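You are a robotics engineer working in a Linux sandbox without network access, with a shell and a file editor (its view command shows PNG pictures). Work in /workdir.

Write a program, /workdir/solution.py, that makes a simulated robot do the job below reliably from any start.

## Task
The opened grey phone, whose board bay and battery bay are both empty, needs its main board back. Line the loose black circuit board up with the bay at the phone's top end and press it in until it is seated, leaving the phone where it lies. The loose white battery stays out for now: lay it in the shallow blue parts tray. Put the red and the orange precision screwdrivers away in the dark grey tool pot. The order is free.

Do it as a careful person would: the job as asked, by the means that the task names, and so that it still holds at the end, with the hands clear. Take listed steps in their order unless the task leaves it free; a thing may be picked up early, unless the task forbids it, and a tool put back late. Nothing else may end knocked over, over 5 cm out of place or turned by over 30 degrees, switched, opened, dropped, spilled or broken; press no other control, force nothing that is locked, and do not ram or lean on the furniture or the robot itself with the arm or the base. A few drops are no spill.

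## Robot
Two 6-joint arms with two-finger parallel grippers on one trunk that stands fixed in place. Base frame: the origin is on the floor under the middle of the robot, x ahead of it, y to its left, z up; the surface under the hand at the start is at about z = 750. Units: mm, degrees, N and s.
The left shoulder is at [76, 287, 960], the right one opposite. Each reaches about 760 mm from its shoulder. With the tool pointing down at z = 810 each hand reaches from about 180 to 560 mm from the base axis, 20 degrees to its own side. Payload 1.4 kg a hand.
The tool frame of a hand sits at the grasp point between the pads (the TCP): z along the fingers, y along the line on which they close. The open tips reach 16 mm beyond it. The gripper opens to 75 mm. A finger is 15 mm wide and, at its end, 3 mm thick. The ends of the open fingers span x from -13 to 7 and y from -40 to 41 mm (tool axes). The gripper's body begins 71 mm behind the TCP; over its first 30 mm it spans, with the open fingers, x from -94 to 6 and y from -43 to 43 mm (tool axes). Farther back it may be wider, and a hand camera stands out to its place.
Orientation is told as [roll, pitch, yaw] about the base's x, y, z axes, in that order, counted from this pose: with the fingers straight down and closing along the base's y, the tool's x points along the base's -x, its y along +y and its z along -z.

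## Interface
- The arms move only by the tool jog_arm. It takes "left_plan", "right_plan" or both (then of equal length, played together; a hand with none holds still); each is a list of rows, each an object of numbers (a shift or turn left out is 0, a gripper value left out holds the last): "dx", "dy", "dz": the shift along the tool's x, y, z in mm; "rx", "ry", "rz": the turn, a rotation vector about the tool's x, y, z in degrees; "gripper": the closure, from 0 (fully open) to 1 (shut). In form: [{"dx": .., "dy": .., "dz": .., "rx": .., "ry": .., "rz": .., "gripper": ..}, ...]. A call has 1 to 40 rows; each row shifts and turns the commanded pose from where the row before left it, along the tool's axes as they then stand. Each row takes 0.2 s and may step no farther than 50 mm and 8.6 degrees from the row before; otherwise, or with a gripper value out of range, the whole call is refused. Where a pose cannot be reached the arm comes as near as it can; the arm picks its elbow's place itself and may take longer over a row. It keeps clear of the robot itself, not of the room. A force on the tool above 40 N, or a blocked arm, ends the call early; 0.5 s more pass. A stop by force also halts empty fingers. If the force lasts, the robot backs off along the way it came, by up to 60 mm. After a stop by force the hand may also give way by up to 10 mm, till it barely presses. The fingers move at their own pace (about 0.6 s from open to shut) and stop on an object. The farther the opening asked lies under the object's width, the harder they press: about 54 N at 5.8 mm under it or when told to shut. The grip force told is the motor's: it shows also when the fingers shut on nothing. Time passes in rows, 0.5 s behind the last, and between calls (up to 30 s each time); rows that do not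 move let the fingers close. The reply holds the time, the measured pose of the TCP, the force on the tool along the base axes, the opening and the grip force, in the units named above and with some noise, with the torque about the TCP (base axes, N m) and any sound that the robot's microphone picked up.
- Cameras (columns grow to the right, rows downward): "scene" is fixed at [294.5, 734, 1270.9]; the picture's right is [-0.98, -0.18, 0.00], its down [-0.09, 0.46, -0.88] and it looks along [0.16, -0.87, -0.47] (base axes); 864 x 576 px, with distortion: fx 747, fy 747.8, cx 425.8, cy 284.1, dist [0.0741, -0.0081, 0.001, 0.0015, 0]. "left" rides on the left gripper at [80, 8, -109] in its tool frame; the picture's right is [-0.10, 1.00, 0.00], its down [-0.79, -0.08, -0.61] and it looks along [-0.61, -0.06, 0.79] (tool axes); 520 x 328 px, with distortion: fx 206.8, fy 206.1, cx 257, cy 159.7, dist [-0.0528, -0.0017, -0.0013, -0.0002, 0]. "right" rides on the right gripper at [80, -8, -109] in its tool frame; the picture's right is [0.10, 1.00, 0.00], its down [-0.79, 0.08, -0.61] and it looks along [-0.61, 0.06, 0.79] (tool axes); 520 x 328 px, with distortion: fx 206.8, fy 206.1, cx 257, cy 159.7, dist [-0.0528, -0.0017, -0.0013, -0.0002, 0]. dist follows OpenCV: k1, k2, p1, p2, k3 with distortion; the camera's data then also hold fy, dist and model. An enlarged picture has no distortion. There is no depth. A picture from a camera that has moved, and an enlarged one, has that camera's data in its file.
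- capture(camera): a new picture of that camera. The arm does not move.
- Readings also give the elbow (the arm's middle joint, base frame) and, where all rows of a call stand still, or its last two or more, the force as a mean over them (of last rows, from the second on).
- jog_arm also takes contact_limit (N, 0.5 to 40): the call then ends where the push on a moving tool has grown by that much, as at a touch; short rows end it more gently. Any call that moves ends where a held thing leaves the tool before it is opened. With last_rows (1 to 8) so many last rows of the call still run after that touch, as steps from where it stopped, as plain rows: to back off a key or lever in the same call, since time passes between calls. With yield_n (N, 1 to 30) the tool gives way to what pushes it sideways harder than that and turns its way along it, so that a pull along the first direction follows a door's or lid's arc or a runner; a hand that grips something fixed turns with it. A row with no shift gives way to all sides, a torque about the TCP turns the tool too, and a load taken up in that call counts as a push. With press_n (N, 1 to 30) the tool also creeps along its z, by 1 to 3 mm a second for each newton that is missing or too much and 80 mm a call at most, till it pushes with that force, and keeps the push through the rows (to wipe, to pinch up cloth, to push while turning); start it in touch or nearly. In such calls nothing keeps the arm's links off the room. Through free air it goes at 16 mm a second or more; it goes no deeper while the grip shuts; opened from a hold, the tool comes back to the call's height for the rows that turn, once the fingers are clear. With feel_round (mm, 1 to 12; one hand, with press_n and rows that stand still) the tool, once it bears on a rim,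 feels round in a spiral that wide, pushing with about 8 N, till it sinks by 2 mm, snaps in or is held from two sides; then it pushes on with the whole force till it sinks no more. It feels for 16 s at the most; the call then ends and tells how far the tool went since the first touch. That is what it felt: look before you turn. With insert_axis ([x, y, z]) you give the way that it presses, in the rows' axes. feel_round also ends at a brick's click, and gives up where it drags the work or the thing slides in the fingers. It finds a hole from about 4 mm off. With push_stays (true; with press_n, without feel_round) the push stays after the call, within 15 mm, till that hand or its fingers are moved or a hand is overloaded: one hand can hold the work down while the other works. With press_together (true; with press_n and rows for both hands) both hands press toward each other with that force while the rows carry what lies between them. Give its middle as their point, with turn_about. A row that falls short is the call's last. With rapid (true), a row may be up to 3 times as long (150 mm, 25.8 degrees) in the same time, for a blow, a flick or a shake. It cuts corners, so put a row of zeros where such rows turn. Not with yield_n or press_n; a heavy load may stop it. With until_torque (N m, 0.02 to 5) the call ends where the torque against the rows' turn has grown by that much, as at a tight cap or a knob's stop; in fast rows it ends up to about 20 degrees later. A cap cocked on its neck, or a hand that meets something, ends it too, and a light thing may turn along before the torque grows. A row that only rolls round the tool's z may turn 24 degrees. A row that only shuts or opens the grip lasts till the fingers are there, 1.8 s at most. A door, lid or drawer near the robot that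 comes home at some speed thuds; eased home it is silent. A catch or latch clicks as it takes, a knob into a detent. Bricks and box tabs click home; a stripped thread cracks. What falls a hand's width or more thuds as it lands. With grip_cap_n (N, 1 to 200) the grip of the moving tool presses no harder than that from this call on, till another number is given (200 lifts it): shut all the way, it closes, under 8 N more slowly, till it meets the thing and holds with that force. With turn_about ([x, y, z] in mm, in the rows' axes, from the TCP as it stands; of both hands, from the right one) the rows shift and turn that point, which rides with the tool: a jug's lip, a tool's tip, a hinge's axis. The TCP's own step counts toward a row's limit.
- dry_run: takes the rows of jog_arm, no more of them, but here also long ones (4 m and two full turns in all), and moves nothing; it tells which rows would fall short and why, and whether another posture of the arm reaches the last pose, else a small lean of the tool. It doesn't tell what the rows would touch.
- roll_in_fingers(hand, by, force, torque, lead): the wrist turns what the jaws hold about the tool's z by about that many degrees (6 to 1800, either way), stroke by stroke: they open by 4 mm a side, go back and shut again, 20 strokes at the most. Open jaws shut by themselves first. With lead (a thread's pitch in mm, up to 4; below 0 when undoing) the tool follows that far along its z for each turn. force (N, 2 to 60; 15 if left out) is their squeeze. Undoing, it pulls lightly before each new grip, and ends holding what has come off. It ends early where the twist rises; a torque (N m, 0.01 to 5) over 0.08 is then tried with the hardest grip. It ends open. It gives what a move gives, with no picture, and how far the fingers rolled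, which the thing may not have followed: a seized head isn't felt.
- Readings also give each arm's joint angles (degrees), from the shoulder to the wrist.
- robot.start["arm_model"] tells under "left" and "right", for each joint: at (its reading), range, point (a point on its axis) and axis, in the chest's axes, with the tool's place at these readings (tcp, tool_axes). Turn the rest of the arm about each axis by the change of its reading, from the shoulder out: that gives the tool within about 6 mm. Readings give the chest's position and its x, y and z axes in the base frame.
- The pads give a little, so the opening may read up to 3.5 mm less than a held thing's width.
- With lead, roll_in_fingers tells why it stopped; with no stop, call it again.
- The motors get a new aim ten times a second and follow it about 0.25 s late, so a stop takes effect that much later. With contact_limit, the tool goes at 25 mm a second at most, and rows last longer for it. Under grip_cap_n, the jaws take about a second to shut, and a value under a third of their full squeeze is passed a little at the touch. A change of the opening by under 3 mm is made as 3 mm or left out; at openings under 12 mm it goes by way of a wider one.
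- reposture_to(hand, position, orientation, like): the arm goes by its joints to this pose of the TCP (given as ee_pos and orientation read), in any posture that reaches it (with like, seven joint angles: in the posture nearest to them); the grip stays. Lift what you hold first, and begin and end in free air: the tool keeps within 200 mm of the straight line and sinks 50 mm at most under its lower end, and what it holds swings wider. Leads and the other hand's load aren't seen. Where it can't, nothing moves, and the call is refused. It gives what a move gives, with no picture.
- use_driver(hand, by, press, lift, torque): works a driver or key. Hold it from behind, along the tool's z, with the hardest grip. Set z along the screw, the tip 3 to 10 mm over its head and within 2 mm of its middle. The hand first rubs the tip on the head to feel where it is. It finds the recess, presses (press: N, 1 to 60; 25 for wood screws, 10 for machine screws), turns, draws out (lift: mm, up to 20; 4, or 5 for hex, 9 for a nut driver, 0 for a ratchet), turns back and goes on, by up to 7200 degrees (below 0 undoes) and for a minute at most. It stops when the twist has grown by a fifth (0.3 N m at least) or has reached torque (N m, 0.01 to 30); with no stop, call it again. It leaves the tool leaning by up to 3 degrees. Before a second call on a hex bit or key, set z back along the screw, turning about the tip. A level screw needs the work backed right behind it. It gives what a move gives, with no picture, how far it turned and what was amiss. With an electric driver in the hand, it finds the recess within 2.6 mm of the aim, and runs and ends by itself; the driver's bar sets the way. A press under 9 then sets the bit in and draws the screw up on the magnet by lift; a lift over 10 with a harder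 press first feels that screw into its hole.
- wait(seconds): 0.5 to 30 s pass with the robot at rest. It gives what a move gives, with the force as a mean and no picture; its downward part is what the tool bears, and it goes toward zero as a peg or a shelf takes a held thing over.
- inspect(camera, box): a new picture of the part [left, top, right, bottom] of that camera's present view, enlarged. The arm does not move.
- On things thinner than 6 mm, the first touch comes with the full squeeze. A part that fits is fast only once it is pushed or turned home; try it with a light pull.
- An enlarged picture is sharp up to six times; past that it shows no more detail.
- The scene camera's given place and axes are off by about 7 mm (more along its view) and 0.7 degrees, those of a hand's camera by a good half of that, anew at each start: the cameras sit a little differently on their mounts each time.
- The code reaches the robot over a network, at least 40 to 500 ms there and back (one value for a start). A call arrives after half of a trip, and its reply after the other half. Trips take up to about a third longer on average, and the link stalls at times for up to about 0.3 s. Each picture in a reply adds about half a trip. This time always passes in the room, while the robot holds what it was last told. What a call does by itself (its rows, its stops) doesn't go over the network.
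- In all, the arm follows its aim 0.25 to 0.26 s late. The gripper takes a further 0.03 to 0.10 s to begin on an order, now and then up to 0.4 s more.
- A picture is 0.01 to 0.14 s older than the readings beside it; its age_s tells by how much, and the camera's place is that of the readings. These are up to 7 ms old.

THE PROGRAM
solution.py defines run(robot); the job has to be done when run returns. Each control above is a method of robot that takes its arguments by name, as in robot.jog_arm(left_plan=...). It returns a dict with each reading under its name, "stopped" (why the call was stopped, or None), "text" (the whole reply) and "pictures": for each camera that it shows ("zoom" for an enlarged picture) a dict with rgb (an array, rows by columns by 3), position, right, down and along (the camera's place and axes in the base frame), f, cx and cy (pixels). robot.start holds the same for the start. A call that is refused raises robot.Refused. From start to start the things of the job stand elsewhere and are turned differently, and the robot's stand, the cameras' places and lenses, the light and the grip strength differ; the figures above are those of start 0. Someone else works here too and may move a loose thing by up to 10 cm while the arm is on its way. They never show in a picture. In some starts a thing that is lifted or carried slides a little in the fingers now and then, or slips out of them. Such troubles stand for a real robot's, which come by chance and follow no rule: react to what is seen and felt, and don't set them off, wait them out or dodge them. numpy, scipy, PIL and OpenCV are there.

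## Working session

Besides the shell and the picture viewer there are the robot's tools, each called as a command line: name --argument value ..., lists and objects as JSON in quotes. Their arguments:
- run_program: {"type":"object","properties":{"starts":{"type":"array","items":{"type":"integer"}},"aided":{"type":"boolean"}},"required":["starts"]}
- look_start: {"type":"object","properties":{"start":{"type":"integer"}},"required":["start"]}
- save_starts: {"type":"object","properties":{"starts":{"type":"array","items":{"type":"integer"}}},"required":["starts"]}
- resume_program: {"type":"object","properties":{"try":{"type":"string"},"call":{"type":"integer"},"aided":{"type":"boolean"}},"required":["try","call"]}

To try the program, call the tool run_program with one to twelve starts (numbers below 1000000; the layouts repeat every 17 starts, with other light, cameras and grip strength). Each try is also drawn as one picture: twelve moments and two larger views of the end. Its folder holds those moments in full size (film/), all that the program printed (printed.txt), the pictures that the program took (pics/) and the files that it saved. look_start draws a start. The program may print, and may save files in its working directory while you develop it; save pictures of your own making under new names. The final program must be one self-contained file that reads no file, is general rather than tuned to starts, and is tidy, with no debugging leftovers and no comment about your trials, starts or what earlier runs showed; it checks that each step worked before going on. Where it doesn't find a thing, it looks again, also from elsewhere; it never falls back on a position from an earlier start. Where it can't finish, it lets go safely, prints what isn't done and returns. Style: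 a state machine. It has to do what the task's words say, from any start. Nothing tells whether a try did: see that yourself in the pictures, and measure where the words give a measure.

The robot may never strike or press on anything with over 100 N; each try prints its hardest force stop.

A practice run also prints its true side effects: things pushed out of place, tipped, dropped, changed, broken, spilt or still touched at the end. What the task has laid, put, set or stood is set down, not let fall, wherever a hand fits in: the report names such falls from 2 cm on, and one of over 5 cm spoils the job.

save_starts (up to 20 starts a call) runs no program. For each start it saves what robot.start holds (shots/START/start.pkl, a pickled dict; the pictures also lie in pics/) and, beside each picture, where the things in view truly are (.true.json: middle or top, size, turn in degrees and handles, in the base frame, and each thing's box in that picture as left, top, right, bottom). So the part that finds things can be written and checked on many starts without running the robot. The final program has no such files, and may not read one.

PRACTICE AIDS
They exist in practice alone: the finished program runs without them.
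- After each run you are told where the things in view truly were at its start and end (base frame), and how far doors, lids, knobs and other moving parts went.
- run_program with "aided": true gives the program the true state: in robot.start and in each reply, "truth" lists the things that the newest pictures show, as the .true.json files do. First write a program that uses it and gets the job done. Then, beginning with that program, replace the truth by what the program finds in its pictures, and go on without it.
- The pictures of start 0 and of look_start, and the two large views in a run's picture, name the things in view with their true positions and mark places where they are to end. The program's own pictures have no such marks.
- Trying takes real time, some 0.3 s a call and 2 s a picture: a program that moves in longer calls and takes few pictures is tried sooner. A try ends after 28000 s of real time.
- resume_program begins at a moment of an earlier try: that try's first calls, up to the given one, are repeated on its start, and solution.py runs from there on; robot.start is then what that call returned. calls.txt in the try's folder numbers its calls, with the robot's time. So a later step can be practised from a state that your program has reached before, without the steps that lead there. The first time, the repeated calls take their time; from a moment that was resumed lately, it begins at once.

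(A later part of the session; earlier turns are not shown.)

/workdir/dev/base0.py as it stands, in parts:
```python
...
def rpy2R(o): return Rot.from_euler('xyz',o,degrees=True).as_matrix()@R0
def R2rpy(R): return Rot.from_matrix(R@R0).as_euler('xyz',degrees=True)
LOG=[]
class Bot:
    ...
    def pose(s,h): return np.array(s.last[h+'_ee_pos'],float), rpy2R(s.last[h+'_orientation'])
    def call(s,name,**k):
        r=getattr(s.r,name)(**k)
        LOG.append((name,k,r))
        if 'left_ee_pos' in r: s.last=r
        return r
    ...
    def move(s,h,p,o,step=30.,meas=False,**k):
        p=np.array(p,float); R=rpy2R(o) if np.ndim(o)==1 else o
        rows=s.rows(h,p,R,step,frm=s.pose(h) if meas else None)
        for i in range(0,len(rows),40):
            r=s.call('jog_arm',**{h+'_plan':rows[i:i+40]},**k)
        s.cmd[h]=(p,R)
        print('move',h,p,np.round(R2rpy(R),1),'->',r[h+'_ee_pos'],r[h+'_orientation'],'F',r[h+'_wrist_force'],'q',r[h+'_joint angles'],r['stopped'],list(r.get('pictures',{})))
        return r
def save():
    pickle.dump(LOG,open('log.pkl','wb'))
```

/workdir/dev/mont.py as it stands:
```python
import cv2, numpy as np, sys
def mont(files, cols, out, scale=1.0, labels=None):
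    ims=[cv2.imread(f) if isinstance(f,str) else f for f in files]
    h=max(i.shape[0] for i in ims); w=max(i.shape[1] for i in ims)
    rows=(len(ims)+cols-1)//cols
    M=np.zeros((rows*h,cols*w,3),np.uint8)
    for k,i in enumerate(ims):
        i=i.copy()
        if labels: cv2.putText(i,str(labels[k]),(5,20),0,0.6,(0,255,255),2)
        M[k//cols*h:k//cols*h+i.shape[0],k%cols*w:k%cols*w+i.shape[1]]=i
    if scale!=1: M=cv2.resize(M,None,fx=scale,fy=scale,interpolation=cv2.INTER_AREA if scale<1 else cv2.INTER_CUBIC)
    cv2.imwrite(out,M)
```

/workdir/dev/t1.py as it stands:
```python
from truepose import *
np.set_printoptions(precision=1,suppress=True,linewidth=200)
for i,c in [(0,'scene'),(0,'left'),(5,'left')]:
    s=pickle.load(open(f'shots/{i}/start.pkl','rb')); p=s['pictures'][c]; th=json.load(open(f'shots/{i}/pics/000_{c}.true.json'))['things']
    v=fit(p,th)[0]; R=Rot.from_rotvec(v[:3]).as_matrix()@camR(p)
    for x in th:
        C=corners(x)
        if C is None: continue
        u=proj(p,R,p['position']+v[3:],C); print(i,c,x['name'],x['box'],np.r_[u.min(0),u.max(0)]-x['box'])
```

```bash
cd /workdir && echo $PYTHONPATH; python3 dev/t1.py
```

```text
0 scene grey tool pot [211, 413, 295, 527] [-4.9 -6.4 10.6 10.7]
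0 scene white phone battery [376, 300, 429, 333] [0.2 1.5 1.1 1.2]
0 scene opened grey phone [478, 356, 609, 404] [-0.2 -1.5 -1.1 -0. ]
0 scene loudspeaker module [590, 366, 605, 379] [-0.6 -0.6 -1.5  1.2]
0 scene blue parts tray [477, 254, 569, 301] [ 0.2 -0.3  1.4  1.3]
0 scene black main board [338, 417, 392, 461] [ 0.7 -2.   0.2 -0.9]
0 scene blue bottle cap [9, 279, 78, 326] [-2.6 -2.1  2.5  8.6]
0 left grey tool pot [297, 174, 321, 218] [-6.2 -5.  15.2  3. ]
0 left white phone battery [142, 156, 173, 177] [-1.2 -0.4  6.2 -0.6]
0 left opened grey phone [152, 33, 213, 122] [-0.1  1.   0.4 -0.6]
0 left loudspeaker module [155, 39, 172, 51] [-0.2 -0.2  1.   0.1]
0 left blue parts tray [34, 77, 105, 141] [-0.2  1.5 -0.2 -1.2]
0 left black main board [252, 152, 281, 168] [-0.3  0.  -0.3  0.5]
0 left blue bottle cap [425, 324, 454, 343] [-4.7  1.2 -3.8 -1.3]
5 left grey tool pot [266, 147, 302, 194] [-1.9 -2.4  0.9  3.1]
5 left white phone battery [104, 134, 147, 160] [-0.2 -0.3  1.  -0.5]
5 left opened grey phone [106, -13, 182, 93] [ 5.4 -1.4  0.7 -2.2]
5 left loudspeaker module [111, -8, 133, 7] [ 3.6 -0.7  2.  -1.5]
5 left black main board [226, 127, 258, 147] [0.7 1.2 0.7 1.1]
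5 left blue parts tray [-1, 66, 76, 143] [-0.8  0.9  0.4 -1.1]
5 left blue bottle cap [419, 308, 452, 330] [-1.6 -0.4 -0.4 -0.4]
5 left large water bottle [354, 163, 449, 321] [-23.4  -7.1  21.3  12.9]
5 left green main board [124, 198, 145, 212] [-2.  -0.9  3.9  0.5]
```

```bash
cd /workdir && cat > dev/kin0.py <<'E'
J=[0,1,3,4,5,6]
class Kin:
    def __init__(s,start,h):
        m=start['arm_model'][h]; o=np.array(start['chest position'])
        s.at=np.array(m['at'])[J]; s.rng=np.array(m['range'])[J]
        s.pt=np.array(m['point'])[J]+o; s.ax=np.array(m['axis'])[J]; s.ax/=np.linalg.norm(s.ax,axis=1)[:,None]
        s.p0=np.array(m['tcp'])+o; u,_,vt=np.linalg.svd(np.array(m['tool_axes']).T); s.R0=u@vt
    def fk(s,q,jac=False):
        R=np.eye(3); t=np.zeros(3); A=[];P=[]
        for a,p,d in zip(s.ax,s.pt,np.radians(q-s.at)):
            A.append(R@a); P.append(R@p+t)
            Q=cv2.Rodrigues(a*d)[0]; t=t+R@(p-Q@p); R=R@Q
        p=R@s.p0+t
        if not jac: return p,R@s.R0
        A=np.array(A); return p,R@s.R0,np.vstack([np.cross(A,p-np.array(P)).T,A.T])
    def ik(s,p,R,q,margin=0):
        q=np.array(q,float); W=np.array([1,1,1,200,200,200.])
        for i in range(60):
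            p1,R1,Jm=s.fk(q,True); e=np.r_[p-p1,cv2.Rodrigues(R@R1.T)[0].ravel()]*W
            if np.linalg.norm(e)<0.02: return q
            Jm=Jm*W[:,None]; d=np.degrees(np.linalg.solve(Jm.T@Jm+25*np.eye(6),Jm.T@e))
            q=np.clip(q+d*min(1,20/np.abs(d).max()),s.rng[:,0]+margin,s.rng[:,1]-margin)
        return None
E
cat > dev/t2.py <<'E'
exec(open('dev/base0.py').read()); exec(open('dev/kin0.py').read())
np.set_printoptions(precision=2,suppress=True,linewidth=200)
L=pickle.load(open('runs/002_start0/log.pkl','rb')); st=L[0][2]
K={h:Kin(st,h) for h in('left','right')}
for n,k,r in L:
    if n!='jog_arm': continue
    h='left' if 'left_plan' in k else 'right'
    q=np.array(r[h+'_joint angles'])[J]; p,R=K[h].fk(q)
    print(h,q,p-r[h+'_ee_pos'],R2rpy(R)-r[h+'_orientation'])
for h in K:
    p,R=K[h].fk(np.array([0,0,90,90,90,0.]));print(p,R2rpy(R))
    p,R,Jm=K[h].fk(np.array([0,0,90,90,90,0.]),True);print(Jm)
E
python3 dev/t2.py
```

```text
left [10.6  2.9 96.1 80.7 90.3 10.9] [0.49 0.07 0.37] [-0.07 -0.06  0.09]
right [40.4 33.3 83.5 63.1 89.7 40.1] [0.59 0.04 0.32] [-0.01 -0.08  0.  ]
right [40.4 33.3 83.5 63.1 89.7 40.1] [0.59 0.14 0.32] [-0.01 -0.08  0.  ]
right [40.4 33.3 83.5 63.1 89.7 40.1] [0.49 0.04 0.32] [-0.01 -0.08  0.  ]
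right [40.5 40.8 91.9 46.4 89.7 40.3] [0.02 0.61 0.35] [ 0.01 -0.09  0.  ]
right [39.4 51.1 76.6 75.8 72.1 35.6] [-0.26 -0.18 -0.18] [-0.09  0.03  0.  ]
right [ 19.2   8.9 113.6  57.8  89.8  19.5] [-0.36 -0.11 -0.13] [-0.01  0.05  0.  ]
left [22.7 57.2 37.2 85.3 90.1 22.5] [-0.2   0.08 -0.04] [-0.03  0.08 -0.01]
left [22.8 59.  58.  62.2 90.1 22.7] [ 0.25 -0.1   0.07] [-0.02 -0.08 -0.01]
left [ 16.7  27.2 115.1  38.3  90.2  16.8] [-0.42  0.04  0.08] [-0.04  0.01 -0.01]
left [ 16.4  16.8 104.5  59.5  90.2  16.5] [-0.01 -0.02  0.02] [ 0.01  0.   -0.01]
right [22.7 54.5 43.2 82.1 89.7 22.8] [-0.01  0.04 -0.36] [ 0.05  0.03 -0.1 ]
right [22.7 55.8 59.3 63.9 89.7 22.8] [-0.11 -0.31  0.09] [ 0.06 -0.01 -0.  ]
[ 280.93  300.05 1043.74] [-0.   -0.01 -0.01]
[[  -0.05   83.74 -180.27 -240.25    0.      0.06]
 [-220.93   -0.      0.      0.01  166.33  -44.06]
 [  -0.   -200.95 -200.99   44.07   -0.02    0.  ]
 [   0.      0.      0.      0.      1.     -0.  ]
 [   0.      1.      1.      1.     -0.      0.  ]
 [  -1.      0.     -0.      0.      0.      1.  ]]
[ 281.01 -299.94 1043.68] [-0.  0.  0.]
[[   0.04   83.68 -180.37 -240.3    -0.     -0.08]
 [ 221.01   -0.      0.      0.   -166.32   44.01]
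 [  -0.   -201.   -200.99   43.97    0.04   -0.  ]
 [   0.      0.      0.      0.     -1.      0.  ]
 [   0.      1.      1.      1.      0.     -0.  ]
 [   1.      0.      0.      0.     -0.     -1.  ]]
```

```bash
cd /workdir && cat > dev/e2.py <<'E'
def run(robot):
    b=Bot(robot); K={h:Kin(robot.start,h) for h in('left','right')}
    np.set_printoptions(precision=2,suppress=True,linewidth=200)
    def q(h): return np.array(b.last[h+'_joint angles'])[J]
    def show(h,tag):
        qc=K[h].ik(*b.cmd[h],q(h)); qm=K[h].ik(*b.pose(h),q(h))
        print(tag,b.cmd[h][0],b.pose(h)[0],'e',qc-qm,'F',b.last[h+'_wrist_force'])
    def qmove(h,qs):
        rows=[]
        for x in qs:
            p,R=K[h].fk(x); rows+=b.rows(h,p,R,45,8); b.cmd[h]=(p,R)
        return b.call('jog_arm',**{h+'_plan':rows})
    try:
        h='right'
        b.move('left',[300,300,1000],[0,0,0])
        b.move(h,[330,-30,810],[0,0,0]); show(h,'0')
        q0=K[h].ik(*b.cmd[h],q(h))
        for a in [0.3,0.6,0.9,1.2,1.5,2,2.5,3,2.7,2.4,2.1,1.8,1.5,1.2,0.9,0.6,0.3,0,-0.5,-1,-1.5,-2,-2.5,-3,-2,-1,0]:
            qmove(h,[q0+a]); print('a',a,K[h].ik(*b.pose(h),q(h))-q0, b.last[h+'_wrist_force'])
        r=b.call('wait',seconds=5); print('wait',K[h].ik(*b.pose(h),q(h))-q0)
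        for pos in ([330,-30,810],[480,-150,810],[330,-30,810]):
            b.move(h,pos,[0,0,0]); show(h,'moved'); q0=K[h].ik(*b.cmd[h],q(h))
            qs=[]
            for i in range(18): qs+=[q0+(-1)**i*1.8*(1-i/18)]*2
            qmove(h,qs+[q0]); show(h,'dither')
        b.move(h,[330,-130,790],[0,0,0]); 
        b.call('jog_arm',right_plan=[{'gripper':1}])
        for z in [780,775,770,765,760,755,750,745,740,735,730,740,750,760,770,780]:
            b.move(h,[330,-130,z],[0,0,0]); show(h,'z')
    finally:
        save()
E
cat dev/base0.py dev/kin0.py dev/e2.py > solution.py
```

```text
(no output)
```

run_program --starts '[0]'

```text
start 0: the program crashed; ended at 36 s after 32 calls; force stops 0; side effects: none; picture: runs/003_start0/film.png
truly, at the start (base frame, mm): red precision screwdriver middle [349.0, 206.0, 754.0], turned -90.0 degrees; grey tool pot middle [549.0, 218.0, 790.0], turned 36.0 degrees; orange precision screwdriver middle [464.0, -70.0, 755.0], turned -8.0 degrees; white phone battery middle [480.0, -149.0, 752.0], turned 0.0 degrees; blue parts tray top [320.0, -285.0, 752.0], turned -15.0 degrees; opened grey phone middle [282.0, -30.0, 753.0], turned -90.0 degrees; loudspeaker module middle [218.0, -50.0, 754.0], turned -90.0 degrees; blue parts tray middle [320.0, -285.0, 758.0], turned -11.0 degrees; black main board middle [469.0, 110.0, 752.0], turned -90.0 degrees; blue bottle cap middle [588.0, 379.0, 1061.0], turned -50.0 degrees
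truly, at the end (base frame, mm): red precision screwdriver middle [349.0, 206.0, 754.0], turned -90.0 degrees; grey tool pot middle [549.0, 218.0, 790.0], turned 36.0 degrees; orange precision screwdriver middle [464.0, -70.0, 755.0], turned -8.0 degrees; white phone battery middle [480.0, -149.0, 752.0], turned 0.0 degrees; blue parts tray top [320.0, -285.0, 752.0], turned -15.0 degrees; opened grey phone middle [282.0, -30.0, 753.0], turned -90.0 degrees; loudspeaker module middle [218.0, -50.0, 754.0], turned -90.0 degrees; black main board middle [469.0, 110.0, 752.0], turned -90.0 degrees; blue parts tray middle [320.0, -285.0, 758.0], turned -11.0 degrees; blue bottle cap middle [588.0, 379.0, 1061.0], turned -50.0 degrees; used tissue wad middle [646.0, -101.0, 753.0]; large water bottle middle [588.0, 379.0, 907.0], turned -50.0 degrees; green main board middle [666.0, -200.0, 755.0], turned 112.0 degrees; short side strap middle [572.0, -359.0, 757.0]; opened black phone middle [709.0, -183.0, 753.0], turned 112.0 degrees; black phone battery middle [719.0, -179.0, 755.0], turned 112.0 degrees
 0.44] [-2.8, -3.2, 1.3]
a 1.2 [1.05 0.47 1.01 1.08 0.94 0.74] [-0.4, -0.3, 0.9]
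a 1.5 [1.29 0.82 1.37 1.43 1.18 1.37] [-1.4, -1.2, 1.8]
a 2 [1.9  1.12 2.13 1.71 1.7  1.87] [1.1, 0.3, 1.4]
a 2.5 [2.34 1.64 2.66 2.2  2.14 2.29] [-2.3, -2.6, 1.2]
a 3 [2.69 2.36 2.97 2.94 2.53 2.49] [3.2, 0.7, -0.1]
a 2.7 [2.67 2.43 2.85 3.06 2.46 2.46] [-0.9, -1.9, -0.3]
a 2.4 [2.38 2.28 2.64 2.71 2.45 2.41] [2.2, 1.5, -1.2]
a 2.1 [2.33 2.34 2.43 2.43 2.44 2.37] [-1.4, -0.7, -0.6]
a 1.8 [2.06 2.34 2.22 2.07 2.17 2.11] [-2.7, -2.1, -0.9]
a 1.5 [1.77 2.2  1.63 1.6  1.93 1.84] [4.3, 5.4, -1.3]
a 1.2 [1.5  2.07 1.57 1.17 1.57 1.67] [0.0, 1.2, -2.9]
a 0.9 [1.21 1.88 0.49 1.17 1.26 1.2 ] [6.4, 4.9, -3.3]
a 0.6 [0.78 1.44 0.66 0.83 0.88 0.87] [0.8, 1.2, -1.5]
a 0.3 [0.41 1.27 0.44 0.58 0.65 0.6 ] [1.2, 1.2, -2.2]
a 0 [0.27 0.93 0.11 0.28 0.44 0.57] [-0.1, 0.6, -2.2]
a -0.5 [-0.34  0.46 -0.08 -0.65 -0.16 -0.34] [1.4, 3.1, -1.2]
a -1 [-0.68 -0.27 -0.51 -1.02 -0.58 -0.48] [-2.7, -1.8, -1.9]
a -1.5 [-1.16 -0.49 -1.39 -1.27 -1.16 -1.27] [4.0, 3.8, -2.2]
a -2 [-1.69 -1.29 -1.42 -2.02 -1.7  -1.61] [0.6, 0.7, -3.0]
a -2.5 [-2.29 -1.66 -2.27 -2.36 -2.26 -1.94] [0.2, 0.4, -1.2]
a -3 [-2.77 -2.12 -2.95 -2.6  -2.5  -2.67] [2.7, 3.1, -1.4]
a -2 [-2.38 -2.09 -2.67 -1.8  -2.33 -2.33] [-4.0, -2.8, 0.4]
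a -1 [-1.08 -1.61 -1.76 -0.71 -1.18 -1.31] [0.1, -1.1, 1.8]
a 0 [-0.23 -0.73 -0.41  0.45 -0.34 -0.23] [-2.3, -2.5, 1.9]
wait [-0.19 -0.72 -0.39  0.43 -0.34 -0.29]
move right [330. -30. 810.] [0. 0. 0.] -> [332.0, -28.8, 816.2] [0.7, -0.3, 0.1] F [-1.2, -0.5, 0.7] q [40.5, 39.0, 0.0, 90.3, 50.1, 89.6, 40.4] None []
moved [330. -30. 810.] [332.  -28.8 816.2] e [ 0.18  0.73  0.35 -0.4   0.34  0.28] F [-1.2, -0.5, 0.7]
Traceback (most recent call last):
  File "solution.py", line 84, in run
    qmove(h,qs+[q0]); show(h,'dither')
    ~~~~~^^^^^^^^^^^
  File "solution.py", line 71, in qmove
    return b.call('jog_arm',**{h+'_plan':rows})
           ~~~~~~^^^^^^^^^^^^^^^^^^^^^^^^^^^^^^
  File "solution.py", line 13, in call
    r=getattr(s.r,name)(**k)
Refused: the rows must be a list of 1 to 40 entries
```

```bash
cd /workdir && grep -v '^move' $(ls -d runs/*/ | tail -1)printed.txt | cut -c1-200
```

```text
0 [330. -30. 810.] [329.6 -32.2 813.3] e [ 0.32  0.66 -0.35 -0.27  0.36  0.61] F [-4.2, -4.6, 0.1]
a 0.3 [-0.   -0.33  0.31  0.32 -0.12 -0.4 ] [-0.8, -1.3, 1.2]
a 0.6 [0.38 0.08 0.13 0.97 0.29 0.38] [-1.5, -1.8, 1.3]
a 0.9 [0.65 0.19 0.76 0.93 0.48 0.44] [-2.8, -3.2, 1.3]
a 1.2 [1.05 0.47 1.01 1.08 0.94 0.74] [-0.4, -0.3, 0.9]
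a 1.5 [1.29 0.82 1.37 1.43 1.18 1.37] [-1.4, -1.2, 1.8]
a 2 [1.9  1.12 2.13 1.71 1.7  1.87] [1.1, 0.3, 1.4]
a 2.5 [2.34 1.64 2.66 2.2  2.14 2.29] [-2.3, -2.6, 1.2]
a 3 [2.69 2.36 2.97 2.94 2.53 2.49] [3.2, 0.7, -0.1]
a 2.7 [2.67 2.43 2.85 3.06 2.46 2.46] [-0.9, -1.9, -0.3]
a 2.4 [2.38 2.28 2.64 2.71 2.45 2.41] [2.2, 1.5, -1.2]
a 2.1 [2.33 2.34 2.43 2.43 2.44 2.37] [-1.4, -0.7, -0.6]
a 1.8 [2.06 2.34 2.22 2.07 2.17 2.11] [-2.7, -2.1, -0.9]
a 1.5 [1.77 2.2  1.63 1.6  1.93 1.84] [4.3, 5.4, -1.3]
a 1.2 [1.5  2.07 1.57 1.17 1.57 1.67] [0.0, 1.2, -2.9]
a 0.9 [1.21 1.88 0.49 1.17 1.26 1.2 ] [6.4, 4.9, -3.3]
a 0.6 [0.78 1.44 0.66 0.83 0.88 0.87] [0.8, 1.2, -1.5]
a 0.3 [0.41 1.27 0.44 0.58 0.65 0.6 ] [1.2, 1.2, -2.2]
a 0 [0.27 0.93 0.11 0.28 0.44 0.57] [-0.1, 0.6, -2.2]
a -0.5 [-0.34  0.46 -0.08 -0.65 -0.16 -0.34] [1.4, 3.1, -1.2]
a -1 [-0.68 -0.27 -0.51 -1.02 -0.58 -0.48] [-2.7, -1.8, -1.9]
a -1.5 [-1.16 -0.49 -1.39 -1.27 -1.16 -1.27] [4.0, 3.8, -2.2]
a -2 [-1.69 -1.29 -1.42 -2.02 -1.7  -1.61] [0.6, 0.7, -3.0]
a -2.5 [-2.29 -1.66 -2.27 -2.36 -2.26 -1.94] [0.2, 0.4, -1.2]
a -3 [-2.77 -2.12 -2.95 -2.6  -2.5  -2.67] [2.7, 3.1, -1.4]
a -2 [-2.38 -2.09 -2.67 -1.8  -2.33 -2.33] [-4.0, -2.8, 0.4]
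a -1 [-1.08 -1.61 -1.76 -0.71 -1.18 -1.31] [0.1, -1.1, 1.8]
a 0 [-0.23 -0.73 -0.41  0.45 -0.34 -0.23] [-2.3, -2.5, 1.9]
wait [-0.19 -0.72 -0.39  0.43 -0.34 -0.29]
Traceback (most recent call last):
  File "solution.py", line 84, in run
    qmove(h,qs+[q0]); show(h,'dither')
    ~~~~~^^^^^^^^^^^
  File "solution.py", line 71, in qmove
    return b.call('jog_arm',**{h+'_plan':rows})
           ~~~~~~^^^^^^^^^^^^^^^^^^^^^^^^^^^^^^
  File "solution.py", line 13, in call
    r=getattr(s.r,name)(**k)
Refused: the rows must be a list of 1 to 40 entries
```

```bash
cd /workdir && cat > dev/e2.py <<'E'
def run(robot):
    b=Bot(robot); K={h:Kin(robot.start,h) for h in('left','right')}
    np.set_printoptions(precision=2,suppress=True,linewidth=200)
    def q(h): return np.array(b.last[h+'_joint angles'])[J]
    def show(h,tag):
        qc=K[h].ik(*b.cmd[h],q(h)); qm=K[h].ik(*b.pose(h),q(h))
        print(tag,b.cmd[h][0],b.pose(h)[0],'e',qc-qm,'F',b.last[h+'_wrist_force'],b.last['stopped'])
    def qmove(h,qs):
        rows=[]
        for x in qs:
            p,R=K[h].fk(x); rows+=b.rows(h,p,R,49,8.5); b.cmd[h]=(p,R)
        return b.call('jog_arm',**{h+'_plan':rows})
    try:
        h='right'
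        b.move('left',[300,300,1000],[0,0,0])
        db=np.array([.3,.85,.4,.35,.35,.45])
        for pos in ([330,-30,810],[480,-150,810]):
            b.move(h,pos,[0,0,0]); show(h,'moved'); q0=K[h].ik(*b.cmd[h],q(h))
            for rep,n in((2,18),(1,36),(1,16),(2,10)):
                qs=[]
                for i in range(n): qs+=[q0+(-1)**i*db*2.2*(1-i/n*0.7)]*rep
                qmove(h,qs+[q0]); show(h,'dither %d %d'%(rep,n))
            for d in ([1,0,0],[2,0,0],[2,1,0],[1.5,1.5,0]):
                q0=K[h].ik(np.array(pos)+d,rpy2R([0,0,0]),q(h)); n=16
                qmove(h,[q0+(-1)**i*db*2.2*(1-i/n*0.7) for i in range(n)]+[q0]); show(h,'dith')
            for d in ([0,0,0],[0,0,0],[1,0,0],[2,0,0],[2,1,0],[1.5,1.5,0]):
                q0=K[h].ik(np.array(pos)+d,rpy2R([0,0,0]),q(h)); sg=np.array([1,1,1,-1,1,1])
                qmove(h,[q0-sg*(db*2+1)*a for a in (1,1,.8,.6,.45,.3,.2,.1,0)]); show(h,'ramp')
        b.move(h,[330,-130,790],[0,0,0]); 
        b.call('jog_arm',right_plan=[{'gripper':1}])
        for z in [780,775,770,765,760,755,750,745,740,735,730,720,730,740,750,760,770,780]:
            b.move(h,[330,-130,z],[0,0,0]); show(h,'z')
    finally:
        save()
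E
cat dev/base0.py dev/kin0.py dev/e2.py > solution.py
```

```text
(no output)
```

run_program --starts '[0]' --aided true

```text
start 0: the program ran to its end; ended at 141 s after 51 calls; force stops 0; side effects: none; picture: runs/004_start0/film.png
truly, at the start (base frame, mm): red precision screwdriver middle [349.0, 206.0, 754.0], turned -90.0 degrees; grey tool pot middle [549.0, 218.0, 790.0], turned 36.0 degrees; orange precision screwdriver middle [464.0, -70.0, 755.0], turned -8.0 degrees; white phone battery middle [480.0, -149.0, 752.0], turned 0.0 degrees; blue parts tray top [320.0, -285.0, 752.0], turned -15.0 degrees; opened grey phone middle [282.0, -30.0, 753.0], turned -90.0 degrees; loudspeaker module middle [218.0, -50.0, 754.0], turned -90.0 degrees; blue parts tray middle [320.0, -285.0, 758.0], turned -11.0 degrees; black main board middle [469.0, 110.0, 752.0], turned -90.0 degrees; blue bottle cap middle [588.0, 379.0, 1061.0], turned -50.0 degrees
truly, at the end (base frame, mm): red precision screwdriver middle [349.0, 206.0, 754.0], turned -90.0 degrees; grey tool pot middle [549.0, 218.0, 790.0], turned 36.0 degrees; orange precision screwdriver middle [464.0, -70.0, 755.0], turned -8.0 degrees; white phone battery middle [480.0, -149.0, 752.0], turned 0.0 degrees; blue parts tray top [320.0, -285.0, 752.0], turned -15.0 degrees; opened grey phone middle [282.0, -30.0, 753.0], turned -90.0 degrees; loudspeaker module middle [218.0, -50.0, 754.0], turned -90.0 degrees; blue parts tray middle [320.0, -285.0, 758.0], turned -11.0 degrees; black main board middle [469.0, 110.0, 752.0], turned -90.0 degrees; blue bottle cap middle [588.0, 379.0, 1061.0], turned -50.0 degrees; used tissue wad middle [646.0, -101.0, 753.0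]; large water bottle middle [588.0, 379.0, 907.0], turned -50.0 degrees; short side strap middle [572.0, -359.0, 757.0]; green main board middle [666.0, -200.0, 755.0], turned 112.0 degrees; black head mount plate middle [574.0, -394.0, 758.0], turned -86.0 degrees; opened black phone middle [709.0, -183.0, 753.0], turned 112.0 degrees
 740.] [ 330.9 -129.9  763.9] e [ 0.24  4.15 -0.03 -3.35  0.38  0.14] F [-3.0, -2.6, 15.2] None
move right [ 330. -130.  735.] [0. 0. 0.] -> [331.1, -129.9, 763.5] [0.6, -0.3, -0.1] F [-4.0, -3.9, 18.5] q [28.2, 35.0, 0.0, 111.8, 32.6, 89.6, 28.3] None []
z [ 330. -130.  735.] [ 331.1 -129.9  763.5] e [ 0.26  4.7   0.36 -4.51  0.39  0.16] F [-4.0, -3.9, 18.5] None
move right [ 330. -130.  730.] [0. 0. 0.] -> [331.0, -129.8, 762.9] [0.5, -0.1, -0.1] F [-3.2, -3.5, 22.7] q [28.2, 35.2, 0.0, 111.6, 32.8, 89.6, 28.3] None []
z [ 330. -130.  730.] [ 331.  -129.8  762.9] e [ 0.24  5.27  0.64 -5.59  0.39  0.14] F [-3.2, -3.5, 22.7] None
move right [ 330. -130.  720.] [0. 0. 0.] -> [331.5, -130.1, 762.2] [0.4, 0.4, -0.1] F [-3.6, -2.9, 28.9] q [28.0, 35.8, 0.0, 110.9, 33.5, 89.5, 28.2] None []
z [ 330. -130.  720.] [ 331.5 -130.1  762.2] e [ 0.39  6.41  1.34 -7.92  0.54  0.29] F [-3.6, -2.9, 28.9] None
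move right [ 330. -130.  730.] [0. 0. 0.] -> [331.2, -129.8, 763.0] [0.4, 0.5, -0.1] F [1.4, -1.1, 20.0] q [28.1, 35.7, 0.0, 110.8, 33.7, 89.4, 28.2] None []
z [ 330. -130.  730.] [ 331.2 -129.8  763. ] e [ 0.35  4.8   1.39 -6.44  0.59  0.25] F [1.4, -1.1, 20.0] None
move right [ 330. -130.  740.] [0. 0. 0.] -> [331.3, -130.1, 763.9] [0.4, 0.5, -0.1] F [2.2, 1.2, 14.1] q [28.0, 35.6, 0.0, 110.8, 33.8, 89.4, 28.1] None []
z [ 330. -130.  740.] [ 331.3 -130.1  763.9] e [ 0.4   3.31  1.28 -4.84  0.59  0.3 ] F [2.2, 1.2, 14.1] None
move right [ 330. -130.  750.] [0. 0. 0.] -> [331.3, -130.1, 764.6] [0.6, 0.2, -0.1] F [3.1, 2.3, 9.4] q [28.0, 35.2, 0.0, 111.2, 33.5, 89.4, 28.1] None []
z [ 330. -130.  750.] [ 331.3 -130.1  764.6] e [ 0.41  2.1   0.65 -2.65  0.62  0.31] F [3.1, 2.3, 9.4] None
move right [ 330. -130.  760.] [0. 0. 0.] -> [331.2, -130.0, 765.5] [0.6, 0.2, -0.1] F [4.5, 1.4, 2.9] q [28.0, 35.1, 0.0, 111.2, 33.6, 89.4, 28.1] None []
z [ 330. -130.  760.] [ 331.2 -130.   765.5] e [ 0.39  0.71  0.37 -0.97  0.62  0.29] F [4.5, 1.4, 2.9] None
move right [ 330. -130.  770.] [0. 0. 0.] -> [329.2, -129.9, 766.4] [0.4, 0.5, 0.0] F [3.7, 1.3, -1.4] q [28.2, 35.0, 0.0, 111.2, 34.1, 89.4, 28.2] None []
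z [ 330. -130.  770.] [ 329.2 -129.9  766.4] e [ 0.2  -0.65 -0.05  0.45  0.59  0.2 ] F [3.7, 1.3, -1.4] None
move right [ 330. -130.  780.] [0. 0. 0.] -> [328.6, -130.5, 776.2] [0.5, 0.4, 0.0] F [3.6, 1.6, -1.8] q [28.2, 33.3, 0.0, 111.2, 35.6, 89.4, 28.2] None []
z [ 330. -130.  780.] [ 328.6 -130.5  776.2] e [ 0.26 -0.42 -0.5   0.8   0.63  0.26] F [3.6, 1.6, -1.8] None
```

```bash
cd /workdir && grep -v '^move ' $(ls -d runs/*/ | tail -1)printed.txt | cut -c1-200
```

```text
moved [330. -30. 810.] [329.6 -32.2 813.3] e [ 0.32  0.66 -0.35 -0.27  0.36  0.61] F [-4.2, -4.6, 0.1] None
dither 2 18 [330. -30. 810.] [328.3 -31.6 807.7] e [ 0.02 -0.1  -0.47  0.21  0.04  0.12] F [1.8, 0.4, 0.0] None
dither 1 36 [330. -30. 810.] [329.9 -31.1 809.1] e [ 0.09 -0.19  0.07 -0.16 -0.02  0.19] F [0.9, 0.3, -0.6] None
dither 1 16 [330. -30. 810.] [329.6 -29.8 811.6] e [-0.07  0.4  -0.25  0.07 -0.06 -0.17] F [0.3, 0.7, 0.2] None
dither 2 10 [330. -30. 810.] [327.5 -30.4 810.1] e [-0.18  0.22 -0.4  -0.04  0.05  0.02] F [-2.6, -1.3, -0.8] None
dith [331.   -30.02 810.  ] [330.6 -28.8 810.6] e [-0.13  0.25 -0.26  0.35  0.1  -0.03] F [0.5, 1.1, 0.3] None
dith [331.99 -30.01 810.  ] [328.6 -31.6 807.8] e [-0.2  -0.08 -0.5  -0.05 -0.12 -0.  ] F [-2.0, -1.9, -0.4] None
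dith [332. -29. 810.] [331.6 -29.  808.4] e [-0.04 -0.22 -0.03  0.11 -0.01 -0.04] F [3.4, 2.6, -1.4] None
dith [331.5 -28.5 810. ] [330.5 -27.9 807.3] e [-0.2  -0.4  -0.    0.2  -0.09 -0.  ] F [1.5, 0.7, -0.1] None
ramp [330. -30. 810.] [329.6 -29.4 812.6] e [ 0.08  0.56 -0.32  0.15  0.46  0.08] F [-3.0, -3.0, 0.8] None
ramp [329.99 -30.01 810.  ] [329.4 -30.5 812.4] e [ 0.11  0.47 -0.23 -0.12  0.29  0.21] F [-3.1, -2.9, 0.7] None
ramp [330.99 -30.01 809.99] [332.4 -29.2 815.9] e [ 0.22  1.17 -0.45  0.31  0.44  0.12] F [0.4, -0.2, 1.8] None
ramp [332. -30. 810.] [332.9 -29.  816.3] e [ 0.12  1.19 -0.39  0.17  0.36  0.12] F [1.6, 0.1, 2.1] None
ramp [332. -29. 810.] [332.5 -28.6 813.4] e [ 0.17  0.74 -0.4   0.26  0.4   0.07] F [-2.5, -3.9, -0.1] None
ramp [331.5 -28.5 810. ] [330.  -29.2 812.6] e [ 0.12  0.79 -0.74  0.2   0.44  0.02] F [-4.9, -5.9, 0.2] None
moved [ 480. -150.  810.] [ 478.4 -151.2  813.5] e [ 0.11  1.49 -1.91  0.96  0.03 -0.18] F [-11.2, -2.8, 0.0] None
dither 2 18 [ 480. -150.  810.] [ 478.4 -152.   807.9] e [ 0.22  0.81 -1.98  1.43  0.13  0.12] F [5.8, 1.1, 0.0] None
dither 1 36 [ 480. -150.  810.] [ 475.3 -151.8  806.7] e [ 0.02  0.43 -1.7   0.64 -0.01  0.12] F [-5.3, -2.1, -0.9] None
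dither 1 16 [ 480. -150.  810.] [ 476.9 -151.9  807.3] e [ 0.11  0.18 -1.07  0.35 -0.04 -0.09] F [-3.7, -1.6, -0.9] None
dither 2 10 [ 480. -150.  810.] [ 479.3 -149.3  812.6] e [-0.11  0.7  -0.67  0.29  0.   -0.01] F [2.6, 0.2, 1.0] None
dith [ 481. -150.  810.] [ 476.9 -151.8  804.6] e [ 0.06  0.27 -1.87  1.06 -0.04 -0.14] F [1.2, 1.4, -0.3] None
dith [ 482. -150.  810.] [ 479.6 -150.   806.8] e [ 0.02  0.19 -1.15  0.74  0.28 -0.08] F [7.6, 2.3, -0.6] None
dith [ 482. -149.  810.] [ 479.6 -149.7  810.5] e [ 0.    1.2  -2.1   1.22  0.   -0.1 ] F [-1.0, -0.5, 0.0] None
dith [ 481.5 -148.5  810. ] [ 479.9 -149.1  807.2] e [ 0.03  0.21 -1.07  0.76  0.03 -0.07] F [3.0, 1.0, -0.3] None
ramp [ 479.99 -150.    810.  ] [ 478.1 -151.6  813.1] e [ 0.17  1.22 -1.55  0.61  0.23  0.37] F [-8.8, -3.1, 0.2] None
ramp [ 480. -150.  810.] [ 478.6 -151.5  813.9] e [ 0.29  1.12 -1.19  0.35  0.54  0.39] F [-6.5, -2.5, 0.0] None
ramp [ 481. -150.  810.] [ 481.5 -150.5  816.3] e [ 0.17  1.36 -1.    0.46  0.26  0.07] F [-0.4, -0.6, 0.4] None
ramp [ 482. -150.  810.] [ 482.  -151.   815.8] e [ 0.19  1.37 -1.15  0.5   0.3   0.49] F [-0.9, -1.7, 1.5] None
ramp [ 482. -149.  810.] [ 481.1 -150.   815.4] e [ 0.14  1.73 -1.9   0.99  0.27  0.44] F [-0.4, -0.4, 2.0] None
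ramp [ 481.5 -148.5  810. ] [ 483.5 -149.8  816.1] e [ 0.32  1.43 -1.12  0.86  0.37  0.53] F [1.4, -0.1, 1.5] None
z [ 330. -130.  780.] [ 331.1 -130.7  784.5] e [ 0.39  1.23 -0.66  0.34  0.42  0.29] F [1.4, 0.5, 2.0] None
z [ 330. -130.  775.] [ 331.1 -130.3  779.7] e [ 0.31  1.13 -0.46  0.11  0.38  0.21] F [0.2, 0.2, 1.6] None
z [ 330. -130.  770.] [ 329.9 -131.2  774. ] e [ 0.37  1.21 -0.84  0.32  0.43  0.27] F [-2.3, -1.2, 1.7] None
z [ 330. -130.  765.] [ 330.5 -130.5  768.6] e [ 0.3   1.08 -0.73  0.42  0.38  0.2 ] F [0.9, 0.4, 2.4] None
z [ 330. -130.  760.] [ 331.1 -130.3  765.5] e [ 0.35  1.3  -0.55  0.07  0.47  0.25] F [-0.2, -1.0, 4.8] None
z [ 330. -130.  755.] [ 331.1 -130.2  765.2] e [ 0.32  2.08 -0.49 -0.68  0.42  0.22] F [-1.7, -2.6, 6.3] None
z [ 330. -130.  750.] [ 330.9 -130.   764.3] e [ 0.27  2.73 -0.41 -1.42  0.42  0.18] F [-0.1, 0.3, 8.0] None
z [ 330. -130.  745.] [ 330.8 -130.   763.9] e [ 0.27  3.48 -0.33 -2.24  0.42  0.17] F [-1.9, -2.1, 12.5] None
z [ 330. -130.  740.] [ 330.9 -129.9  763.9] e [ 0.24  4.15 -0.03 -3.35  0.38  0.14] F [-3.0, -2.6, 15.2] None
z [ 330. -130.  735.] [ 331.1 -129.9  763.5] e [ 0.26  4.7   0.36 -4.51  0.39  0.16] F [-4.0, -3.9, 18.5] None
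z [ 330. -130.  730.] [ 331.  -129.8  762.9] e [ 0.24  5.27  0.64 -5.59  0.39  0.14] F [-3.2, -3.5, 22.7] None
z [ 330. -130.  720.] [ 331.5 -130.1  762.2] e [ 0.39  6.41  1.34 -7.92  0.54  0.29] F [-3.6, -2.9, 28.9] None
z [ 330. -130.  730.] [ 331.2 -129.8  763. ] e [ 0.35  4.8   1.39 -6.44  0.59  0.25] F [1.4, -1.1, 20.0] None
z [ 330. -130.  740.] [ 331.3 -130.1  763.9] e [ 0.4   3.31  1.28 -4.84  0.59  0.3 ] F [2.2, 1.2, 14.1] None
z [ 330. -130.  750.] [ 331.3 -130.1  764.6] e [ 0.41  2.1   0.65 -2.65  0.62  0.31] F [3.1, 2.3, 9.4] None
z [ 330. -130.  760.] [ 331.2 -130.   765.5] e [ 0.39  0.71  0.37 -0.97  0.62  0.29] F [4.5, 1.4, 2.9] None
z [ 330. -130.  770.] [ 329.2 -129.9  766.4] e [ 0.2  -0.65 -0.05  0.45  0.59  0.2 ] F [3.7, 1.3, -1.4] None
z [ 330. -130.  780.] [ 328.6 -130.5  776.2] e [ 0.26 -0.42 -0.5   0.8   0.63  0.26] F [3.6, 1.6, -1.8] None
```

```bash
cd /workdir && python3 -c "
import sys; sys.path.insert(0,'dev')
from mont import mont
import cv2
ims=[];lab=[]
for i in range(17):
    for c in ['left','right']:
        ims.append(cv2.imread(f'shots/{i}/pics/000_{c}.png')[:230,40:440]); lab.append(f'{i}{c[0]}')
mont(ims,5,'view/a.png',0.95,lab)
"
```

```text
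(no output)
```

View /workdir/view/a.png

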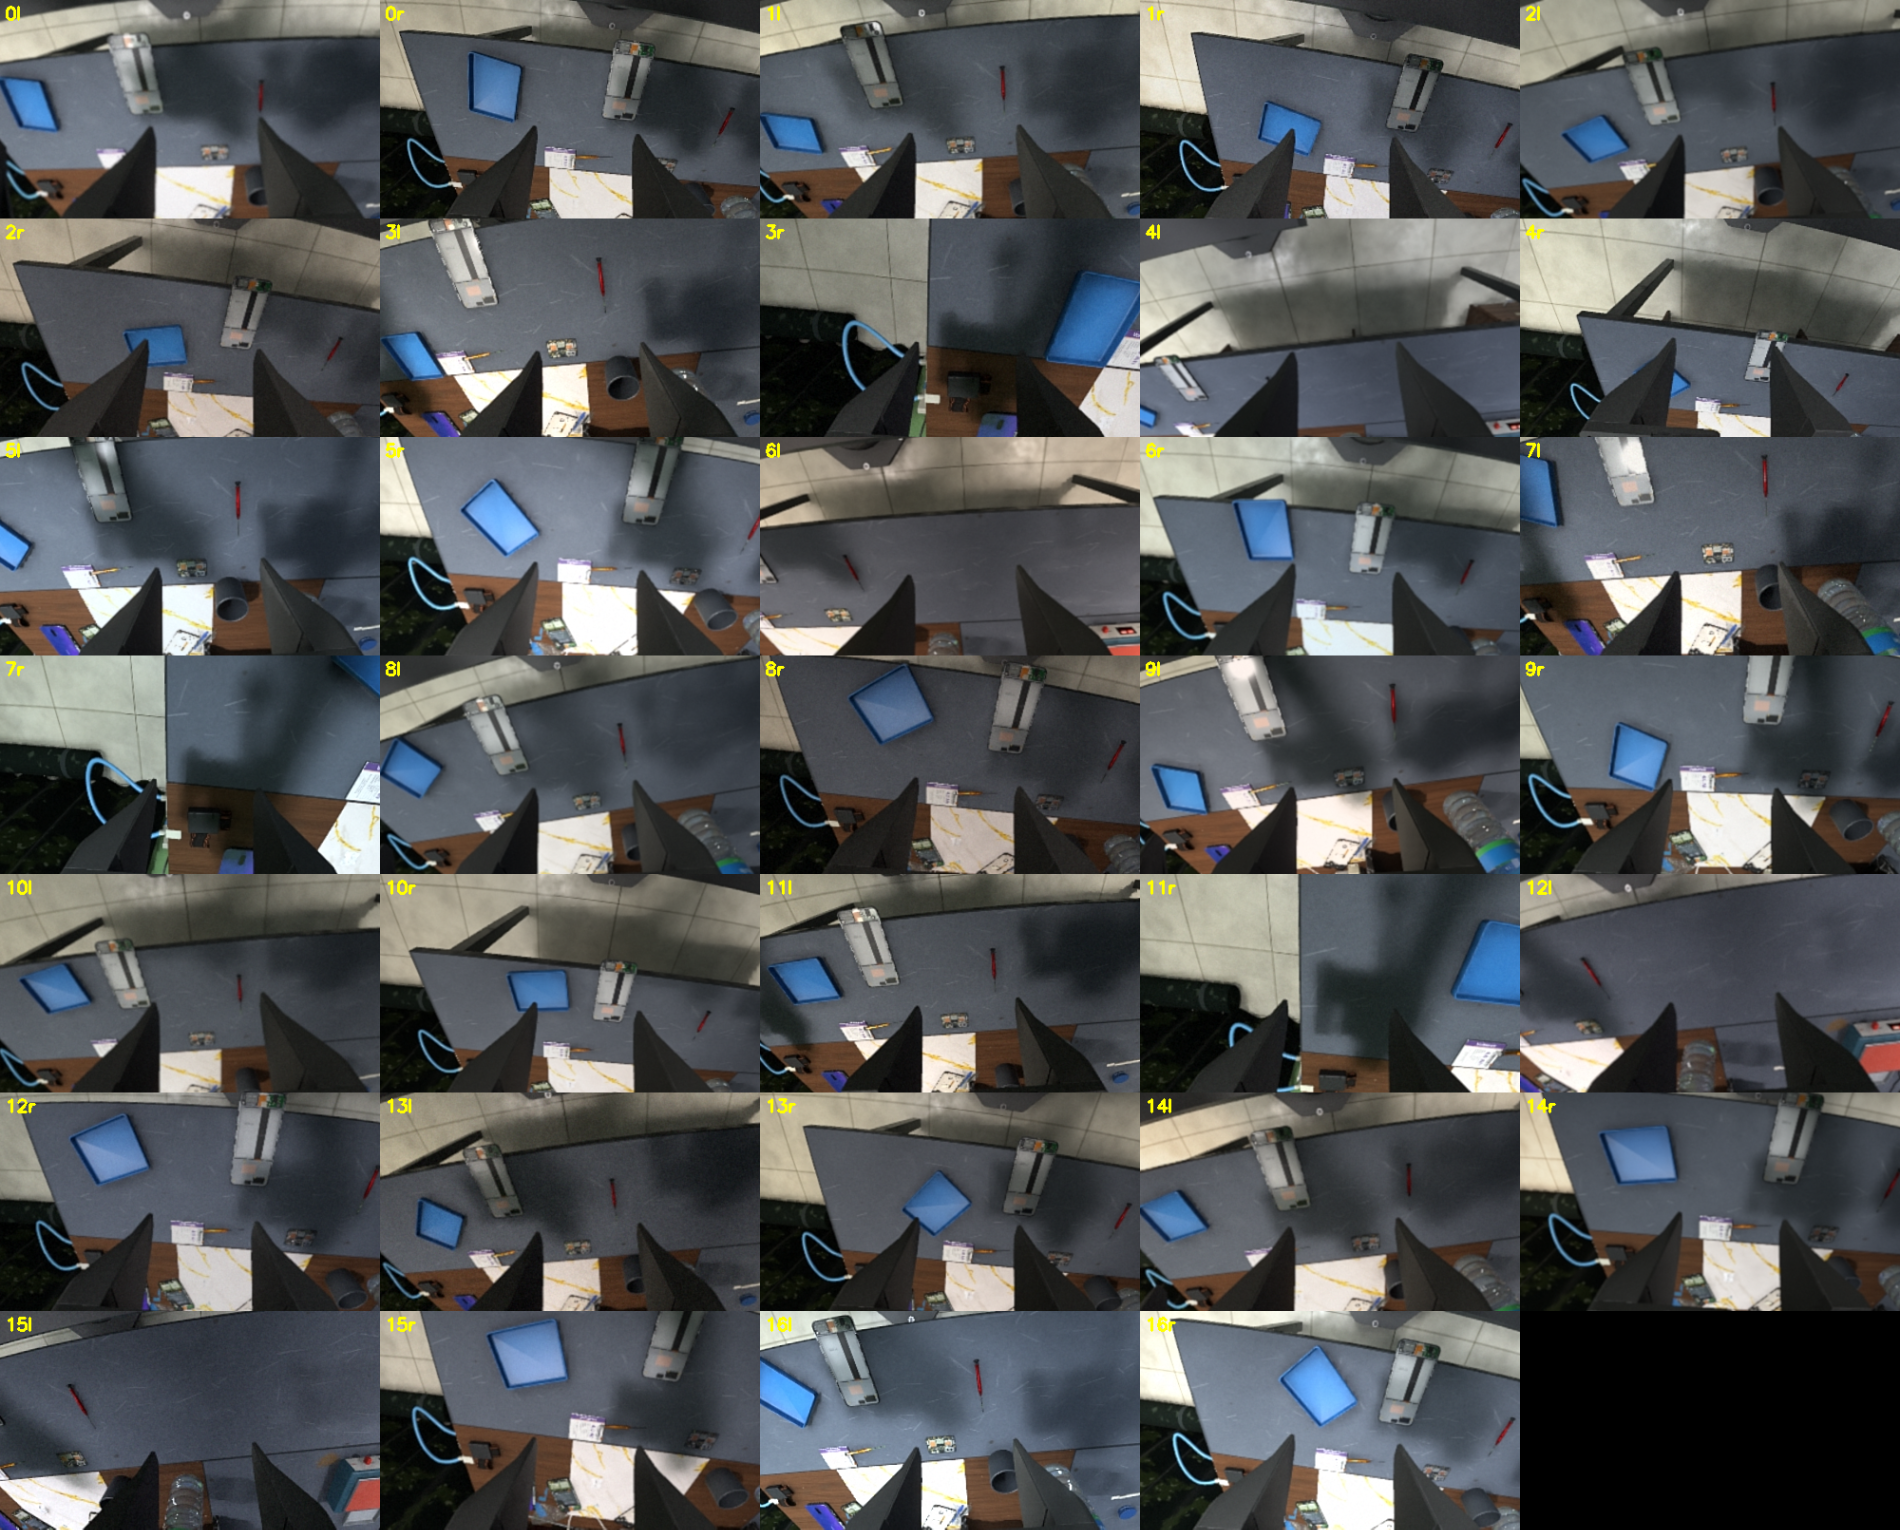

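```bash
cd /workdir && cat > dev/base1.py <<'E'
def camR(p):
    u,s,vt=np.linalg.svd(np.array([p['right'],p['down'],p['along']]).T); return u@vt
class Bot2(Bot):
    def __init__(s,robot):
        Bot.__init__(s,robot); s.K={h:Kin(robot.start,h) for h in('left','right')}
        s.cam={}
        for h in s.K:
            p,R=s.pose(h); c=robot.start['pictures'][h]; s.cam[h]=(R.T@(c['position']-p),R.T@camR(c),c)
    def q(s,h): return np.array(s.last[h+'_joint angles'])[J]
    def goto(s,h,p,R,**k):
        p=np.array(p,float); R=rpy2R(R) if np.ndim(R)==1 else R
        q=s.K[h].ik(p,R,s.q(h),3)
        if q is None: return None
        rows=s.rows(h,p,R,k.pop('step',30))
        for i in range(0,len(rows),40): r=s.call('jog_arm',**{h+'_plan':rows[i:i+40]},**k)
        s.cmd[h]=(p,R); return r
    def zoom(s,h,X,z):
        p,R=s.pose(h); t,Q,c=s.cam[h]; v=(R@Q).T@(np.array(X)-p-R@t)
        u=c['f']*v[:2]/v[2]+[c['cx'],c['cy']]; w=np.array([260,164])/z
        u=np.clip(u,w,np.array([520,328])-w)
        return s.call('inspect',camera=h,box=[int(round(x)) for x in np.r_[u-w,u+w]])
    def truth(s,name):
        for _,_,r in LOG[::-1]:
            for t in r.get('truth',[]):
                if name in t['name'] and 'centre' in t: return np.array(t['centre'])
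E
cat > dev/e3.py <<'E'
def run(robot):
    b=Bot2(robot); h='left'
    try:
        board=b.truth('black main'); bay=b.truth('grey phone')+[49,0,0]
        b.goto('right',[300,-300,950],[0,0,0])
        for X,views in ((bay,[(0,0,0),(0,20,0),(0,-20,0),(0,-30,-40),(0,0,-80),(0,20,-80),(0,-20,-80),(0,0,-130),(0,20,-130),(0,0,50),(0,20,50),(0,-20,50)]),
                        (board,[(0,0,0),(0,20,0),(0,-20,0),(0,-35,0),(0,-20,-45),(0,0,-90),(0,20,-90),(0,-20,-90),(0,0,-120),(0,0,45),(0,0,90),(0,20,90),(0,-20,90)])):
            b.goto(h,X+[0,0,110],[0,0,0]); b.call('capture',camera=h)
            for o in views:
                R=rpy2R(o); p=X-R@np.array([18,0,45.]); p[2]=max(p[2],790)
                if b.goto(h,p,R) is None: print('no',o); continue
                b.call('wait',seconds=0.5)
                b.zoom(h,X,3.0); b.call('capture',camera=h)
            b.goto(h,X+[0,0,110],[0,0,0])
    finally:
        save()
E
cat dev/base0.py dev/kin0.py dev/base1.py dev/e3.py > solution.py
```

```text
(no output)
```

run_program --starts '[7]' --aided true

```text
start 7: the program ran to its end; ended at 100 s after 103 calls; force stops 0; side effects: none; picture: runs/005_start7/film.png
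truly, at the start (base frame, mm): red precision screwdriver middle [299.0, 306.0, 754.0], turned -90.0 degrees; grey tool pot middle [486.0, 320.0, 790.0], turned 8.0 degrees; orange precision screwdriver middle [414.0, 30.0, 755.0], turned -8.0 degrees; white phone battery middle [430.0, -49.0, 752.0], turned 0.0 degrees; blue parts tray top [258.0, -124.0, 752.0], turned 156.0 degrees; opened grey phone middle [232.0, 70.0, 753.0], turned -90.0 degrees; black head mount plate middle [524.0, -294.0, 758.0], turned -86.0 degrees; short side strap middle [522.0, -259.0, 757.0]; black head strap middle [568.0, -296.0, 759.0]; blue parts tray middle [258.0, -124.0, 758.0], turned 159.0 degrees; light blue taped cable middle [536.0, -453.0, 713.0]; black main board middle [419.0, 210.0, 752.0], turned -90.0 degrees; purple back cover middle [665.0, -214.0, 758.0], turned 89.0 degrees; dark blue phone middle [664.0, -205.0, 754.0], turned 90.0 degrees; green main board middle [616.0, -100.0, 755.0], turned 112.0 degrees; blue bottle cap middle [538.0, 479.0, 1061.0], turned -50.0 degrees
truly, at the end (base frame, mm): red precision screwdriver middle [299.0, 306.0, 754.0], turned -90.0 degrees; grey tool pot middle [492.0, 357.0, 790.0], turned -11.0 degrees; orange precision screwdriver middle [414.0, 30.0, 755.0], turned -8.0 degrees; white phone battery middle [430.0, -49.0, 752.0], turned 0.0 degrees; blue parts tray top [258.0, -124.0, 752.0], turned 156.0 degrees; opened grey phone middle [232.0, 70.0, 753.0], turned -90.0 degrees; black main board middle [419.0, 210.0, 752.0], turned -90.0 degrees; blue parts tray middle [258.0, -124.0, 758.0], turned 159.0 degrees; large water bottle middle [538.0, 479.0, 907.0], turned -50.0 degrees; black head mount plate middle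 [524.0, -294.0, 758.0], turned -86.0 degrees; short side strap middle [522.0, -259.0, 757.0]; loudspeaker module middle [168.0, 50.0, 754.0], turned -90.0 degrees; small black screwdriver middle [654.0, 243.0, 753.0], turned 58.0 degrees; blue pry stick middle [673.0, 215.0, 753.0], turned -120.0 degrees; clear tool bag middle [675.0, 219.0, 755.0]; black head strap middle [568.0, -296.0, 759.0]
no (0, 20, 0)
```

```bash
cd /workdir && cat > dev/zm.py <<'E'
import sys,pickle,glob,cv2; sys.path.insert(0,'dev')
from mont import mont
run=sys.argv[1]; cols=int(sys.argv[2]); sc=float(sys.argv[3]); kind=sys.argv[4]; a=int(sys.argv[5]) if len(sys.argv)>5 else 0; b=int(sys.argv[6]) if len(sys.argv)>6 else 999
L=pickle.load(open(glob.glob(f'runs/{run}*/log.pkl')[0],'rb'))
ims=[];lab=[]
for i,(n,k,r) in enumerate(L):
    for c,p in r.get('pictures',{}).items():
        if (kind=='all' or c in kind.split(',')) and a<=i<=b: ims.append(p['rgb'][:,:,::-1].copy()); lab.append(i)
mont(ims,cols,'view/a.png',sc,lab)
E
python3 dev/zm.py 005 4 0.95 zoom
```

```text
(no output)
```

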